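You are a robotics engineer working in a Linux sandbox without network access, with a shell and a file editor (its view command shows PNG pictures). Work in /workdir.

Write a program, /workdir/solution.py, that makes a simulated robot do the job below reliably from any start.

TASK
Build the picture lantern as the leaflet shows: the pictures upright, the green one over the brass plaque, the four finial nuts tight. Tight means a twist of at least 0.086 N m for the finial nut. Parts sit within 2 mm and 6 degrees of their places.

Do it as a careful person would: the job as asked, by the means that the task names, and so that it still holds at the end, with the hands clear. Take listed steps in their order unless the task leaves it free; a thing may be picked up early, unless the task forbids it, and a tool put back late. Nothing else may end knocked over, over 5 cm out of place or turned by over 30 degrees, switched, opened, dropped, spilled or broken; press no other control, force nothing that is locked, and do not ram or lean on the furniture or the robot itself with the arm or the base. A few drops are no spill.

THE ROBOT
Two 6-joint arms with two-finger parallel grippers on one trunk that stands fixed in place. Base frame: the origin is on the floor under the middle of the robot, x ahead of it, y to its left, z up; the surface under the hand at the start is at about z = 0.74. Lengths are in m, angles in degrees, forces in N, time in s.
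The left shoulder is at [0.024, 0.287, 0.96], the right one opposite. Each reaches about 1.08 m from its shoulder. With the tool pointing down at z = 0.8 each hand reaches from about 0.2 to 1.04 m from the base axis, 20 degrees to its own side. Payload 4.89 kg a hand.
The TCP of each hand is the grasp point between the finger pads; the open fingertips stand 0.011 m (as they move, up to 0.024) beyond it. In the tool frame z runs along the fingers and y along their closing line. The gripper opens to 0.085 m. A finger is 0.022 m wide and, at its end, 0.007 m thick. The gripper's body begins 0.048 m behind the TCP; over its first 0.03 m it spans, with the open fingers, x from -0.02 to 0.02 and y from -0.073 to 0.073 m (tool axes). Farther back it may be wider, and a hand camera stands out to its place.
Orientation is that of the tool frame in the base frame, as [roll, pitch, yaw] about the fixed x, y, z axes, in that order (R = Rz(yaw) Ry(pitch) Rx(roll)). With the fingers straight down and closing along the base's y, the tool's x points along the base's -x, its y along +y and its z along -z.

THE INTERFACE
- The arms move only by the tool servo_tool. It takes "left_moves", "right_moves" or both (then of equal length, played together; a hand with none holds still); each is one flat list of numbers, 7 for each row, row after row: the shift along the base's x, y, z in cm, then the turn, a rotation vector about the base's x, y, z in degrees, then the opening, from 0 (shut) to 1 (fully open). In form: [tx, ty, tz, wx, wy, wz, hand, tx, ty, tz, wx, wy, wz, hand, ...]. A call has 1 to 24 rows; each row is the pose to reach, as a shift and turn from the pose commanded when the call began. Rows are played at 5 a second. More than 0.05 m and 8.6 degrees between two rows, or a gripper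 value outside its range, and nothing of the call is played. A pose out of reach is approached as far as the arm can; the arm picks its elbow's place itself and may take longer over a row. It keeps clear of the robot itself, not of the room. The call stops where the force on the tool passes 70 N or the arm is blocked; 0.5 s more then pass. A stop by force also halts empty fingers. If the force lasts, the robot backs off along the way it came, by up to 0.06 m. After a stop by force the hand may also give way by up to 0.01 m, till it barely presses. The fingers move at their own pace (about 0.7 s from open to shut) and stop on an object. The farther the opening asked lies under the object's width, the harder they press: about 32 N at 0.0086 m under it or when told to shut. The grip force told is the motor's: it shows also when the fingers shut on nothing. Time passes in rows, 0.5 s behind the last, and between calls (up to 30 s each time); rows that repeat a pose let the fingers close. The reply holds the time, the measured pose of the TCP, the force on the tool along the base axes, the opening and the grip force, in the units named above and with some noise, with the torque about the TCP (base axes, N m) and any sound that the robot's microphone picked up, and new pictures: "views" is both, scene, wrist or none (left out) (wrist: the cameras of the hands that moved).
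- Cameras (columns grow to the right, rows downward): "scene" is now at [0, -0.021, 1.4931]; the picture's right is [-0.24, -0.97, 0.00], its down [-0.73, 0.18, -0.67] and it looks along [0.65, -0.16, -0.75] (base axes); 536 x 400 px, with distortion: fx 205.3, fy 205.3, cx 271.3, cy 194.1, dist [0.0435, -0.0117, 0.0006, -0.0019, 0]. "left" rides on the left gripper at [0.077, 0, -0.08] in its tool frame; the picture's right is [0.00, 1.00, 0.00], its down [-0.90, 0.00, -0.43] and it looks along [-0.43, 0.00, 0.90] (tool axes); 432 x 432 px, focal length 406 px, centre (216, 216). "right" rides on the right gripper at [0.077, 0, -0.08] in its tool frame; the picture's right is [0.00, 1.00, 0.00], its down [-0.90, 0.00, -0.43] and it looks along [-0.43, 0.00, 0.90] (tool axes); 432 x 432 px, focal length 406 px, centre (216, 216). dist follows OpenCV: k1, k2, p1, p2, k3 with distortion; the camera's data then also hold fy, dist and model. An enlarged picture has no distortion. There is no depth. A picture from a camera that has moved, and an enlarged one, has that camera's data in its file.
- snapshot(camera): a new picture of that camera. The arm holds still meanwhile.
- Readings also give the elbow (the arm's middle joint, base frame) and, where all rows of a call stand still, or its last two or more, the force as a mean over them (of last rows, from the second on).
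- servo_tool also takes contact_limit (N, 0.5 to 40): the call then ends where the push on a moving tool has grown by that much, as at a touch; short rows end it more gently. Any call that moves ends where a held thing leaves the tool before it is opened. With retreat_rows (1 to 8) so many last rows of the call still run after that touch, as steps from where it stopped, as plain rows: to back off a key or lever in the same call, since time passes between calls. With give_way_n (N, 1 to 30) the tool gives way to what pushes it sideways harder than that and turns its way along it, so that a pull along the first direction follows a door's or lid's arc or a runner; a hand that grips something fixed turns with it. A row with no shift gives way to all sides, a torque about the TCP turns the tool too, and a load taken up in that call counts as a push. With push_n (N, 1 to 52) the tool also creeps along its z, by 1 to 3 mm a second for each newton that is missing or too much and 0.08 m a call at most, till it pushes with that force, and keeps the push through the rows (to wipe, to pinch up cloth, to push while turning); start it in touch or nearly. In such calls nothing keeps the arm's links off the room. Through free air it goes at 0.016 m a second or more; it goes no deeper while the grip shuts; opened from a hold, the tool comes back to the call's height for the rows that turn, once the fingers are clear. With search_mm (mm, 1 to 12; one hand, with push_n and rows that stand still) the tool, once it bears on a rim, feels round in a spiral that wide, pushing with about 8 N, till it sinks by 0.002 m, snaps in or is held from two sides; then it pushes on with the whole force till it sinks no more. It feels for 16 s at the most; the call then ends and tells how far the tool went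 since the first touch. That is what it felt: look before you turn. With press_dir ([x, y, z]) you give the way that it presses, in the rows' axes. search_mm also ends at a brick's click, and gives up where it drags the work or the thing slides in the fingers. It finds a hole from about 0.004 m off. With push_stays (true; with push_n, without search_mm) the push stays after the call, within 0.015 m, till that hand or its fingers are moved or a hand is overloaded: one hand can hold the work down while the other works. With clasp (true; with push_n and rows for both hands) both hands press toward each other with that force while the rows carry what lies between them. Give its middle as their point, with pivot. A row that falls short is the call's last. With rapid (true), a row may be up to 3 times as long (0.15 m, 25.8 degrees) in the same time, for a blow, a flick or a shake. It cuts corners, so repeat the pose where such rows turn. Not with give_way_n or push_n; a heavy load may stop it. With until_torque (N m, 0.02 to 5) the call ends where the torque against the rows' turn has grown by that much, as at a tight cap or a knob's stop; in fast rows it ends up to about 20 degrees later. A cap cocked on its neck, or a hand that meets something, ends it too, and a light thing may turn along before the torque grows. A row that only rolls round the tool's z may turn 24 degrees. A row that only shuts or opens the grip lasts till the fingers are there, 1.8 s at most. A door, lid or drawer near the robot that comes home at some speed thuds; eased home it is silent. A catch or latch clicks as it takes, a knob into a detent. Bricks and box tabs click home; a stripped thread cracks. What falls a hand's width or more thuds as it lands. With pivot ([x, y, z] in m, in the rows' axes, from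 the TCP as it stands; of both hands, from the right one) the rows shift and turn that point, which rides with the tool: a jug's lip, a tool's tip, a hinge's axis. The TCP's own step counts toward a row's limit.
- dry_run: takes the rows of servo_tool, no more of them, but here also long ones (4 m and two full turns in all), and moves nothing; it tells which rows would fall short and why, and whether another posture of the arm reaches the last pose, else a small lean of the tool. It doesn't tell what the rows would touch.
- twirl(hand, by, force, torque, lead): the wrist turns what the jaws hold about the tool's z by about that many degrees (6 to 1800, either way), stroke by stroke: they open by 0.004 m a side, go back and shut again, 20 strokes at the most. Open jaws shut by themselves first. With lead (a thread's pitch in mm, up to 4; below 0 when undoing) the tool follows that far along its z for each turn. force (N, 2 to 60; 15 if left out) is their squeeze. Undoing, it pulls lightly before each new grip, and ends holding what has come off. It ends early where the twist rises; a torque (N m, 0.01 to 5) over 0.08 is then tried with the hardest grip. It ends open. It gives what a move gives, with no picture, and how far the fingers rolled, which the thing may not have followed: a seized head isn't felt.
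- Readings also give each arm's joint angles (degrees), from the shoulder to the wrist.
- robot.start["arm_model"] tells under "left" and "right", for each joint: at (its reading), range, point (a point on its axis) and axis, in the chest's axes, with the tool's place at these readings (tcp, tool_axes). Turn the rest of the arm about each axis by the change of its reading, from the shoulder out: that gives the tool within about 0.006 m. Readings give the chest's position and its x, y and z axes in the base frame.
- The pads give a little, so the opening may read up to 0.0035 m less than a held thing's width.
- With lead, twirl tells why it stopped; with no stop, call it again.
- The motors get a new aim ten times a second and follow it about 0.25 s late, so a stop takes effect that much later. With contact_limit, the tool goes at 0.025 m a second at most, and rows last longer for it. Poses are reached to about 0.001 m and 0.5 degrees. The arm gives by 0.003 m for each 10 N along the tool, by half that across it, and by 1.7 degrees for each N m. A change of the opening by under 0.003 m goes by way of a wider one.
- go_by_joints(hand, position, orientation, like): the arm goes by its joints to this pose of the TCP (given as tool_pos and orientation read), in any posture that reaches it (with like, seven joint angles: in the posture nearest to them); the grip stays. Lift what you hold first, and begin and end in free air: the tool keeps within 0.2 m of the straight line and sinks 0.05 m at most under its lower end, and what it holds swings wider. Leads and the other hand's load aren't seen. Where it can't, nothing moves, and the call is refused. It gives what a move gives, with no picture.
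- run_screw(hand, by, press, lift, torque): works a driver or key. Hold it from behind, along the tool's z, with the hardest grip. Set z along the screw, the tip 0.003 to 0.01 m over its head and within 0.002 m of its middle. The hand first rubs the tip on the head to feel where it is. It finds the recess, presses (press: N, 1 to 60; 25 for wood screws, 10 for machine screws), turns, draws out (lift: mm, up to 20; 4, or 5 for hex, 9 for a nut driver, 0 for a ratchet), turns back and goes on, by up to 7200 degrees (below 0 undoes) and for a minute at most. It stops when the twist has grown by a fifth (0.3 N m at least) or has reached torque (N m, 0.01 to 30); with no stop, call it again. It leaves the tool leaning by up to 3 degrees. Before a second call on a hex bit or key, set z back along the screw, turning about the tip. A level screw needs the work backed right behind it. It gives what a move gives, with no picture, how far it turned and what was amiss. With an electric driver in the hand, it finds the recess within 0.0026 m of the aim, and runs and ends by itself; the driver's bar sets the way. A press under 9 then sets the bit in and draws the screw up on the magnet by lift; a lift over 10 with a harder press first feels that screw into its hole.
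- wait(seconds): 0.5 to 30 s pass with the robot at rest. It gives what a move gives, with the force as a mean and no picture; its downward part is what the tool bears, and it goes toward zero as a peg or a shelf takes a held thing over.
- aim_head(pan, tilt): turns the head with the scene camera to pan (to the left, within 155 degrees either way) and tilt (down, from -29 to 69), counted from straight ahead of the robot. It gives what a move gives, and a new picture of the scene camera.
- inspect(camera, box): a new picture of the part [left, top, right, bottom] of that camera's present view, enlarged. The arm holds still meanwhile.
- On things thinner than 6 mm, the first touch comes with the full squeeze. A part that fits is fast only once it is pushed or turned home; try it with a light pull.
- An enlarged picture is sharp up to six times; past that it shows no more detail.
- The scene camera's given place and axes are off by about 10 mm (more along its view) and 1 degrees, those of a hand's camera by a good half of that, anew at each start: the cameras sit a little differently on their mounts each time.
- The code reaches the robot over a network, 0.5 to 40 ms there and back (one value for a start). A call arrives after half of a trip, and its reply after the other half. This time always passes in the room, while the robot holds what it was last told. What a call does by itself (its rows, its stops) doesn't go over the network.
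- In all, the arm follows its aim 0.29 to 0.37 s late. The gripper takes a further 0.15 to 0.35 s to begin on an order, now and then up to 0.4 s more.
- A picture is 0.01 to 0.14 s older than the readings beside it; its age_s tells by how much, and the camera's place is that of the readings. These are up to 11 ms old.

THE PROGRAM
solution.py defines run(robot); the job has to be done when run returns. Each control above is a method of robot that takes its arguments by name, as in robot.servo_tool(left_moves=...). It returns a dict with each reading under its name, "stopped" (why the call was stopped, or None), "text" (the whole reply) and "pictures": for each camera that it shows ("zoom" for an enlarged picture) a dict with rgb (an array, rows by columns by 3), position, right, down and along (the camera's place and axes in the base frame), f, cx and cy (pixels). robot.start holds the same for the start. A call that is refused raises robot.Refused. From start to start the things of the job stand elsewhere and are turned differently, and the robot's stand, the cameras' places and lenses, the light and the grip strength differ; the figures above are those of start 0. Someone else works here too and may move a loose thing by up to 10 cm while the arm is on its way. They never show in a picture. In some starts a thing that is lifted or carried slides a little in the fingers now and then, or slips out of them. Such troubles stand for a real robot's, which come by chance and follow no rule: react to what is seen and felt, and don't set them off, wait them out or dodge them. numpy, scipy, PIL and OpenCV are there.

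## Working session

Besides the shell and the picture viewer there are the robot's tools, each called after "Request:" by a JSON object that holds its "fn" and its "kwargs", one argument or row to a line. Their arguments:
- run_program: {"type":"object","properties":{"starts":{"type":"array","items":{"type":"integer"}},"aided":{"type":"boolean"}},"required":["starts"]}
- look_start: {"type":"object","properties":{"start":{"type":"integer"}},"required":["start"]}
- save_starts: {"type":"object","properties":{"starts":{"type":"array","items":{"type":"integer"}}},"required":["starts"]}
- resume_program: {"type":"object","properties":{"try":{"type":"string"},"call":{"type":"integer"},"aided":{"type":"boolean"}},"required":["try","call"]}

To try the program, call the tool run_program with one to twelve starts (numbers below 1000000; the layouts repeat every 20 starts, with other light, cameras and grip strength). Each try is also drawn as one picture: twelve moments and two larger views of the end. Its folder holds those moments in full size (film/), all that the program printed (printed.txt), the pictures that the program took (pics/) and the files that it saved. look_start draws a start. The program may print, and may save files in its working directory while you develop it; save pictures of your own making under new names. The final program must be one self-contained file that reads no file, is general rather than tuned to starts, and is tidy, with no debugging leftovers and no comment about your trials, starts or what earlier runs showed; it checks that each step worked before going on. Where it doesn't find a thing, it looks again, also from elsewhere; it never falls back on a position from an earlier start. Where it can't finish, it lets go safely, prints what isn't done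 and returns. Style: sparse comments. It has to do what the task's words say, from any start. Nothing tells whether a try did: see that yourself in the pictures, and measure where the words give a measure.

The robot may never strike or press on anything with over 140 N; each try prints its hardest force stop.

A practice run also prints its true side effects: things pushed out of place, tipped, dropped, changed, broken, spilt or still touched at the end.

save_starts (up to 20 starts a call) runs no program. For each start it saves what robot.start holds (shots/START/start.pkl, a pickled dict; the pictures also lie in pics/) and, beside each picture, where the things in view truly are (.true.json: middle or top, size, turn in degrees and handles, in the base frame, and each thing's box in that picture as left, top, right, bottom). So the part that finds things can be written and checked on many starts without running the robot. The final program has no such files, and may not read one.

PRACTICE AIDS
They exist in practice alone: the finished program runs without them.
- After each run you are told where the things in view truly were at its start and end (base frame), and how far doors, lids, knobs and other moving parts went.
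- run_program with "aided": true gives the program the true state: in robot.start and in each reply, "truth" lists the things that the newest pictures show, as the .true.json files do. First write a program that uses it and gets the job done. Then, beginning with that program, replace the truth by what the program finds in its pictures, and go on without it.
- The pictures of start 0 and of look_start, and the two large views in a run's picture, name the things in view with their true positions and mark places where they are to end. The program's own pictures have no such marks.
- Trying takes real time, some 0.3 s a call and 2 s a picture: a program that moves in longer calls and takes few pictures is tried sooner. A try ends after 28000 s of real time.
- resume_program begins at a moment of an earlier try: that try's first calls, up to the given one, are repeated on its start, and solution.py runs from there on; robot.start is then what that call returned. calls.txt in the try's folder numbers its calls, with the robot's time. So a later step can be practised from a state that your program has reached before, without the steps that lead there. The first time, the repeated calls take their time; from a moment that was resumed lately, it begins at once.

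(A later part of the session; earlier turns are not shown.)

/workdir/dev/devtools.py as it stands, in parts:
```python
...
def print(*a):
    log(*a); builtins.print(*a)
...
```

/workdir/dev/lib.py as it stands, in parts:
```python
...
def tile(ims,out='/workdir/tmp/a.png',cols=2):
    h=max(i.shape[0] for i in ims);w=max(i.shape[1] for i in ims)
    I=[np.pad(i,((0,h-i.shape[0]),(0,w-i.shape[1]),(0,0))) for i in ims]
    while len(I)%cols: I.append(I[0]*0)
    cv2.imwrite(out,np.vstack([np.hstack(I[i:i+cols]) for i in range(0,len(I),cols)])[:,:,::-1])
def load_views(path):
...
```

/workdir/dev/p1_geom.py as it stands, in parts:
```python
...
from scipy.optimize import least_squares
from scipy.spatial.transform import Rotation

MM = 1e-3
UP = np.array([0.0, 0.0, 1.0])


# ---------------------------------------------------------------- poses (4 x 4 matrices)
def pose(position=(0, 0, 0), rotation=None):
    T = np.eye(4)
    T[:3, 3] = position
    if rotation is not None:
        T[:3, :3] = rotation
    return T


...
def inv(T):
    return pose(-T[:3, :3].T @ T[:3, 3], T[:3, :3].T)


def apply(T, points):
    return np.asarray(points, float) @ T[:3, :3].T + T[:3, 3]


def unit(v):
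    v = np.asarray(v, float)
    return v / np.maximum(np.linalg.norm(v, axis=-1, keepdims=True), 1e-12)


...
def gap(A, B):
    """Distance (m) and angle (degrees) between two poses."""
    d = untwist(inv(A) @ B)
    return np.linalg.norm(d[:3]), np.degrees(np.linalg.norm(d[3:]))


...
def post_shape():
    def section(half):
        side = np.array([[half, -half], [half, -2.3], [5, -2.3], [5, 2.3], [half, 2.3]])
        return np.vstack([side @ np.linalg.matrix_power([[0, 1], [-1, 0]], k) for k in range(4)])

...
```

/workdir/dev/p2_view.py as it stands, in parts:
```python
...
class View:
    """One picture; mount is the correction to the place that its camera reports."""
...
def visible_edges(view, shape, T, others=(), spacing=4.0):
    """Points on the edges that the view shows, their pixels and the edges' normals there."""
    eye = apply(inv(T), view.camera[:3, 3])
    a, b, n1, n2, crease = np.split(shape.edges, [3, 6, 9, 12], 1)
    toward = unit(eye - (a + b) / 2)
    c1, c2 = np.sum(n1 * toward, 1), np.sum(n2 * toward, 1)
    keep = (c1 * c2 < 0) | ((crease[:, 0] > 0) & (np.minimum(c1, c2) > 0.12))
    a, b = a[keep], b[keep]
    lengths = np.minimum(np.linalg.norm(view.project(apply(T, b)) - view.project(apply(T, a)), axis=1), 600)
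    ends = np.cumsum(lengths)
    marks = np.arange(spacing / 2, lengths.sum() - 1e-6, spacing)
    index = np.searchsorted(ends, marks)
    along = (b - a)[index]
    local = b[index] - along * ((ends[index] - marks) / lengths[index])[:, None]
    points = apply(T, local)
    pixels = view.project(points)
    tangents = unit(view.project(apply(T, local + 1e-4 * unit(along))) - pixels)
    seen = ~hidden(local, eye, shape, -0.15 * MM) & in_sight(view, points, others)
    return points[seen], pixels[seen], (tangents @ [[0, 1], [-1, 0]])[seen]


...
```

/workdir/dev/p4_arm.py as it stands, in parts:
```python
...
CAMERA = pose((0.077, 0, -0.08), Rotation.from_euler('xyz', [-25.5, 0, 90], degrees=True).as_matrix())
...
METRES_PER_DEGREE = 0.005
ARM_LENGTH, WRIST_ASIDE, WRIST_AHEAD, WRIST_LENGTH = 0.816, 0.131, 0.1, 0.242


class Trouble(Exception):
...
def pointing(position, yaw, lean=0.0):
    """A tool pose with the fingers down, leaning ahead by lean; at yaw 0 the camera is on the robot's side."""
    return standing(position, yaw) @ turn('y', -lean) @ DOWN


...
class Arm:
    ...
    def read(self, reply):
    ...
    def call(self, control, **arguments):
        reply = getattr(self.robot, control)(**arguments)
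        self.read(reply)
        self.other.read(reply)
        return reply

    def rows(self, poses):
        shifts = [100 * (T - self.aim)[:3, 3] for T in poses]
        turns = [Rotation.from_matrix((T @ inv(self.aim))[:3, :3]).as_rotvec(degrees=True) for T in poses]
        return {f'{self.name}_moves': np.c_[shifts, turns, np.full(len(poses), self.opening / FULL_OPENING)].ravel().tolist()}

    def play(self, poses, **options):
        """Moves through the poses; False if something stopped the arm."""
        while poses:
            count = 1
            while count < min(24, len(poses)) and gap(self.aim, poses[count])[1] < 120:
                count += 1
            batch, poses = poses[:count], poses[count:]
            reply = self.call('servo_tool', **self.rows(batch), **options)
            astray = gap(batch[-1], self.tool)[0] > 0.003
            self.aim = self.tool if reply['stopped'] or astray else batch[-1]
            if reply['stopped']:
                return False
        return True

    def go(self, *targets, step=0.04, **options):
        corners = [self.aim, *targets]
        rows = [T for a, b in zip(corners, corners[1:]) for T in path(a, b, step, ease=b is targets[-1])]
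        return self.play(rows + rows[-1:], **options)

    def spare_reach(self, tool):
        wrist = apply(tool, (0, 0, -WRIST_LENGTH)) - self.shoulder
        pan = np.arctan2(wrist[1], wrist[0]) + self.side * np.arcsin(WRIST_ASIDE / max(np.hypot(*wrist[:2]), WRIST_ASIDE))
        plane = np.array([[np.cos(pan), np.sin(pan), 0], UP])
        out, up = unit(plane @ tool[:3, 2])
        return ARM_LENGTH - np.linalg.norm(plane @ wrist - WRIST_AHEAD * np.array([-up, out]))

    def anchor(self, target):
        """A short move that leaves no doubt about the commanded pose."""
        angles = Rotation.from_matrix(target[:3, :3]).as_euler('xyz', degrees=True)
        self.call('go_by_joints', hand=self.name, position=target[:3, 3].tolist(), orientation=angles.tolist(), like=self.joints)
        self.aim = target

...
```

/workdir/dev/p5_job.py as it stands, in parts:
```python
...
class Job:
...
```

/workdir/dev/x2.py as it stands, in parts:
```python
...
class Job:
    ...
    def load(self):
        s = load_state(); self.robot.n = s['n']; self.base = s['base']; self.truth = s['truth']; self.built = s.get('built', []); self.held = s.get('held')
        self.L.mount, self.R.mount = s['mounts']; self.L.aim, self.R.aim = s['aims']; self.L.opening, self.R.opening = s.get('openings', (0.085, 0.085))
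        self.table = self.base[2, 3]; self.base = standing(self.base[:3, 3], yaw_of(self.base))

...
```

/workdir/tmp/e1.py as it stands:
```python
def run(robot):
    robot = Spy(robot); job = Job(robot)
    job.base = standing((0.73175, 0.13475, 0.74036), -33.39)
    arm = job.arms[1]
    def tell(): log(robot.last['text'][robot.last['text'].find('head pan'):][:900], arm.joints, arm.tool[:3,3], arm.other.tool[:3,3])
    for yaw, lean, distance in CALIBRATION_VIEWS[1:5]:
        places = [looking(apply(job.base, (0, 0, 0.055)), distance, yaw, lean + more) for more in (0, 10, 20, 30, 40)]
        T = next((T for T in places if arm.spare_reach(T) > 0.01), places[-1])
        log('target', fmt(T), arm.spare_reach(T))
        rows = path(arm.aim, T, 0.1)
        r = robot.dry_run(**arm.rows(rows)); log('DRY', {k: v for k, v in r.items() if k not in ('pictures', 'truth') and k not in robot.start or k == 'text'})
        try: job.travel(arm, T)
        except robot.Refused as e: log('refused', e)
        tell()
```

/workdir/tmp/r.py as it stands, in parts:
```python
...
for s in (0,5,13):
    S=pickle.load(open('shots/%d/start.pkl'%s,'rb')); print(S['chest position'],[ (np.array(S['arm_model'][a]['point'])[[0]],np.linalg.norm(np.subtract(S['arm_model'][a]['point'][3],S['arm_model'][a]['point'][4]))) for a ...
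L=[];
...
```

View /workdir/tmp/a.png

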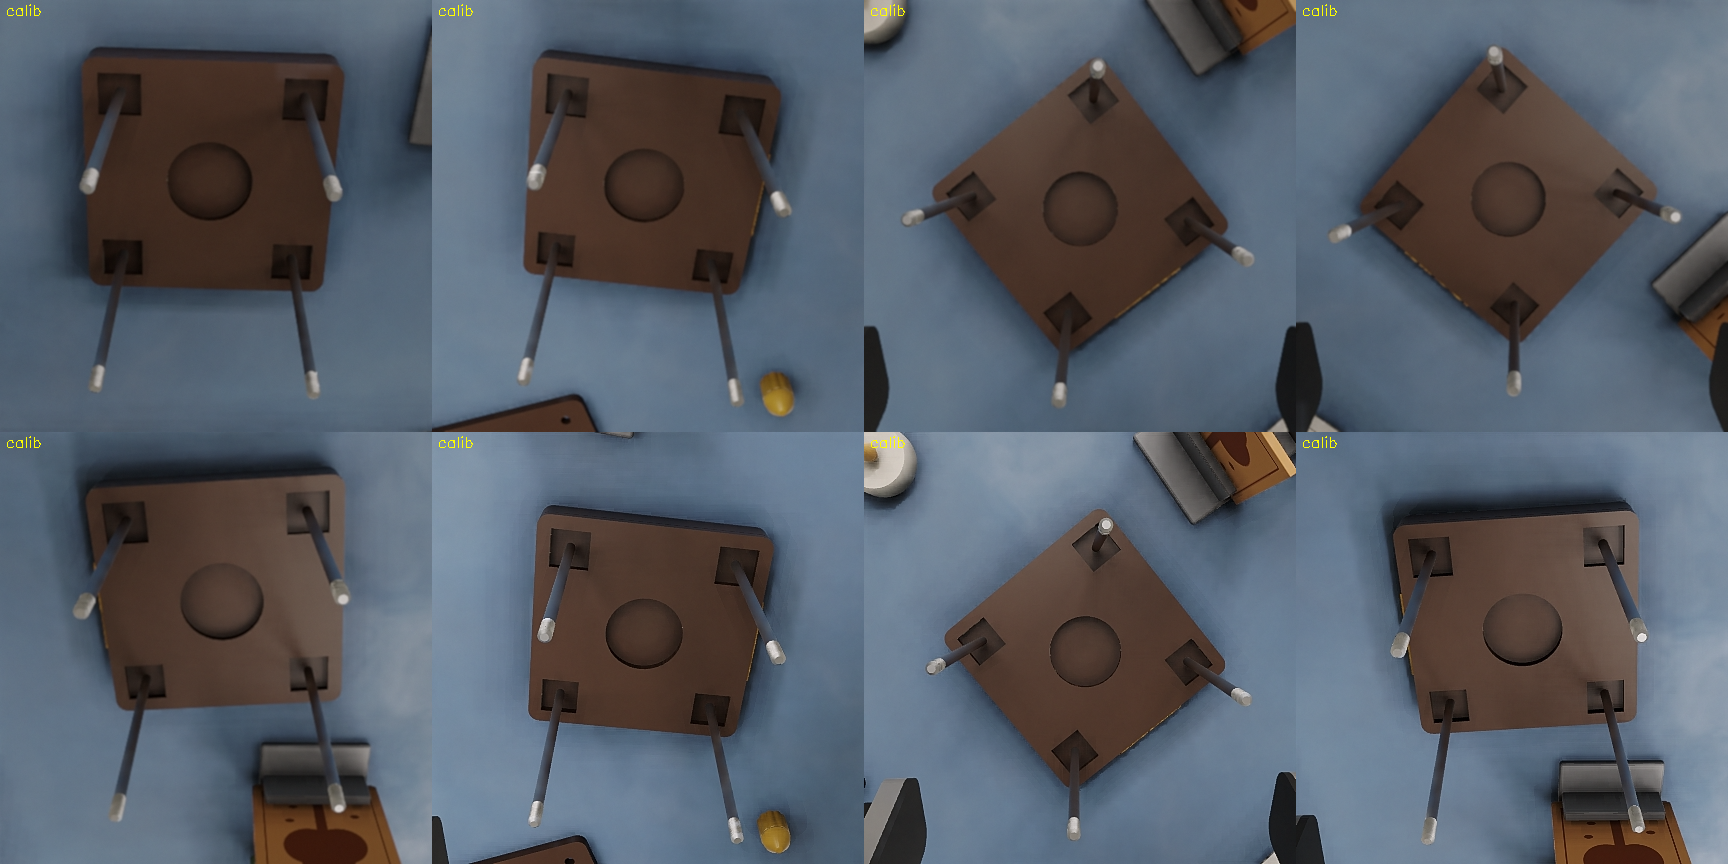

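```bash
cd /workdir && cp -r dev tmp/dev_018 && python3 - <<'EOF'
import re
s=open('dev/p4_arm.py').read()
old=s[s.index("    def play(self"):s.index("    def go(self")]
new='''    def play(self, poses, **options):
        """Moves through the poses; False if the arm was stopped or fell short."""
        while poses:
            count = 1
            while count < min(24, len(poses)) and gap(self.aim, poses[count])[1] < 120:
                count += 1
            batch, poses = poses[:count], poses[count:]
            reply = self.call('servo_tool', **self.rows(batch), **options)
            distance, angle = gap(batch[-1], self.tool)
            if reply['stopped'] or distance > 0.004 or angle > 3:
                self.aim = self.tool
                return False
            self.aim = batch[-1]
        return True

'''
s=s.replace(old,new)
old=s[s.index("    def spare_reach"):s.index("    def anchor")]
new='''    def posture(self, tool):
        """The joints from the elbow to the camera at that tool pose, and how much reach is left."""
        wrist = apply(tool, (0, 0, -WRIST_LENGTH)) - self.shoulder
        pan = np.arctan2(wrist[1], wrist[0]) + self.side * np.arcsin(WRIST_ASIDE / max(np.hypot(*wrist[:2]), WRIST_ASIDE))
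        plane = np.array([[np.cos(pan), np.sin(pan), 0], UP])
        ahead = WRIST_AHEAD * unit(plane @ tool[:3, 2]) @ QUARTER_TURN
        end = plane @ wrist - ahead
        elbow = (end + np.sqrt(max(ARM_LENGTH ** 2 - end @ end, 0)) * unit(end) @ QUARTER_TURN) / 2
        joints = self.shoulder + np.array([elbow @ plane, end @ plane, wrist - ahead @ plane, wrist])
        return np.vstack([joints, tool[:3, 3], (tool @ CAMERA)[:3, 3]]), ARM_LENGTH - np.linalg.norm(end)

    def spare_reach(self, tool):
        return self.posture(tool)[1]

    def outline(self, tool):
        joints = self.posture(tool)[0]
        return np.linspace(joints[:-1], joints[1:], 6).reshape(-1, 3)

    def crowds(self, tool, others=None):
        """Whether the arm at that pose comes too near the other one, as it stands or at those poses."""
        theirs = np.vstack([self.other.outline(T) for T in others or [self.other.aim]])
        return cdist(self.outline(tool), theirs).min() < ELBOW_ROOM

'''
s=s.replace(old,new)
s=s.replace("ARM_LENGTH, WRIST_ASIDE, WRIST_AHEAD, WRIST_LENGTH = 0.816, 0.131, 0.1, 0.242\n","ARM_LENGTH, WRIST_ASIDE, WRIST_AHEAD, WRIST_LENGTH = 0.816, 0.131, 0.1, 0.242\nELBOW_ROOM = 0.19\n")
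open('dev/p4_arm.py','w').write(s)
s=open('dev/p1_geom.py').read()
s=s.replace("UP = np.array([0.0, 0.0, 1.0])\n","UP = np.array([0.0, 0.0, 1.0])\nQUARTER_TURN = np.array([[0, 1], [-1, 0]])\n")
s=s.replace("np.linalg.matrix_power([[0, 1], [-1, 0]], k)","np.linalg.matrix_power(QUARTER_TURN, k)")
s=s.replace("from scipy.spatial.transform import Rotation","from scipy.spatial.distance import cdist\nfrom scipy.spatial.transform import Rotation")
open('dev/p1_geom.py','w').write(s)
s=open('dev/p2_view.py').read()
s=s.replace("@ [[0, 1], [-1, 0]]","@ QUARTER_TURN")
open('dev/p2_view.py','w').write(s)
EOF
cat > tmp/k1.py <<'EOF'
exec(open('/workdir/dev/lib.py').read())
class R: start=pickle.load(open('shots/0/start.pkl','rb'))
job=Job(R); L,Rr=job.arms
print(L.posture(L.tool)[0]-R.start['chest position'])
left=pose((0.46,0.40,1.24)-(pointing((0,0,0),0,-10)@CAMERA)[:3,3])@pointing((0,0,0),0,-10)
print(left[:3,3])
tgt=pose((.73007,.13616,.93448),Rotation.from_euler('xyz',[180,-10,140],degrees=True).as_matrix())
T=tgt@pose((.19654,.01351,.04722),Rotation.from_euler('xyz',[.15,-46,-1.63],degrees=True).as_matrix())
print(T[:3,3],cdist(Rr.outline(T),L.outline(left)).min(), Rr.posture(T), L.posture(left))
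tgt=pose((.51189,.35461,.855),Rotation.from_euler('xyz',[180,60,135],degrees=True).as_matrix())
T=tgt@pose((-.0764,-.00643,.00432),Rotation.from_euler('xyz',[-6.81,9.25,-4.63],degrees=True).as_matrix())
print(T[:3,3],cdist(Rr.outline(T),L.outline(left)).min(), Rr.posture(T))
# worker and watcher in the finished runs
for r in ('018_start109','018_start102'):
    V=[v for v in load_views('runs/%s/views.pkl'%r) if v.tag.startswith('sight')]
    A={'left':L,'right':Rr}
    print(r,[round(cdist(A[a.d['arm']].outline(a.tool),A[b.d['arm']].outline(b.tool)).min(),2) for a,b in zip(V[::2],V[1::2])])
    print([ (b.d['arm'],A[b.d['arm']].posture(b.tool)[0][:,1].min().round(2),A[b.d['arm']].posture(b.tool)[0][:,1].max().round(2)) for b in V[1::2]][::3])
EOF
python3 tmp/k1.py
```

```text
[[0.094 0.411 0.406]
 [0.478 0.304 0.322]
 [0.443 0.177 0.322]
 [0.54  0.151 0.322]
 [0.54  0.151 0.08 ]
 [0.463 0.151 0.16 ]]
[0.522 0.4   1.148]
[0.584 0.276 0.922] 0.06795291964308686 (array([[ 0.278, -0.123,  1.135],
       [ 0.519,  0.206,  1.12 ],
       [ 0.413,  0.284,  1.12 ],
       [ 0.473,  0.364,  1.118],
       [ 0.584,  0.276,  0.922],
       [ 0.499,  0.344,  0.942]]), np.float64(0.02317346422844746)) (array([[0.042, 0.416, 1.368],
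       [0.439, 0.506, 1.403],
       [0.468, 0.378, 1.403],
       [0.564, 0.4  , 1.386],
       [0.522, 0.4  , 1.148],
       [0.46 , 0.4  , 1.24 ]]), np.float64(0.22691148209192913))
[0.537 0.32  0.919] 0.14720170337067734 (array([[ 0.257, -0.068,  1.025],
       [ 0.454,  0.283,  1.089],
       [ 0.34 ,  0.347,  1.089],
       [ 0.388,  0.433,  1.073],
       [ 0.537,  0.32 ,  0.919],
       [ 0.449,  0.388,  0.91 ]]), np.float64(-0.0003748536908845246))
018_start109 [np.float64(0.25), np.float64(0.28), np.float64(0.23), np.float64(0.18), np.float64(0.25), np.float64(0.29), np.float64(0.2), np.float64(0.32), np.float64(0.22), np.float64(0.24), np.float64(0.24), np.float64(0.33), np.float64(0.32), np.float64(0.24), np.float64(0.25)]
[('left', np.float64(0.27), np.float64(0.47)), ('left', np.float64(0.27), np.float64(0.47)), ('right', np.float64(-0.45), np.float64(-0.23)), ('right', np.float64(-0.45), np.float64(-0.23)), ('right', np.float64(-0.45), np.float64(-0.23))]
018_start102 [np.float64(0.23), np.float64(0.22), np.float64(0.32), np.float64(0.15), np.float64(0.27), np.float64(0.21), np.float64(0.32), np.float64(0.18), np.float64(0.24), np.float64(0.22), np.float64(0.22), np.float64(0.31), np.float64(0.33), np.float64(0.27), np.float64(0.26)]
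[('left', np.float64(0.26), np.float64(0.48)), ('left', np.float64(0.26), np.float64(0.48)), ('right', np.float64(-0.47), np.float64(-0.24)), ('right', np.float64(-0.47), np.float64(-0.24)), ('right', np.float64(-0.47), np.float64(-0.24))]
```

```bash
cd /workdir && cat > tmp/k2.py <<'EOF'
exec(open('/workdir/dev/lib.py').read())
ims=[]
for s in range(20):
    S=pickle.load(open('shots/%d/start.pkl'%s,'rb')); p=S['pictures']['scene']
    v=View(p)
    K=np.array([[p['f'],0,p['cx']-.5],[0,p.get('fy',p['f']),p['cy']-.5],[0,0,1]]); 
    xs=np.arange(1.5,0.0,-0.006); ys=np.arange(1.1,-1.1,-0.006)
    P=np.stack(np.meshgrid(xs,ys,indexing='ij')+(np.full((len(xs),len(ys)),0.74),),-1)
    loc=apply(inv(v.camera),P.reshape(-1,3)); 
    px,_=cv2.projectPoints(loc,np.zeros(3),np.zeros(3),K,np.array(p['dist'],float)); px=px.reshape(len(xs),len(ys),2).astype(np.float32)
    px[(np.hypot(loc[:,0],loc[:,1])>1.75*loc[:,2]).reshape(len(xs),len(ys))]=-5
    im=cv2.remap(np.asarray(p['rgb']),px,None,cv2.INTER_LINEAR)
    for y in (-0.8,-0.6,0.6,0.8): c=int((1.1-y)/0.006); im[::4,c]=(255,255,0)
    cv2.putText(im,str(s),(5,15),0,0.5,(255,0,0),2); ims.append(im)
tile(ims,cols=4)
EOF
python3 tmp/k2.py
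```

```text
(no output)
```

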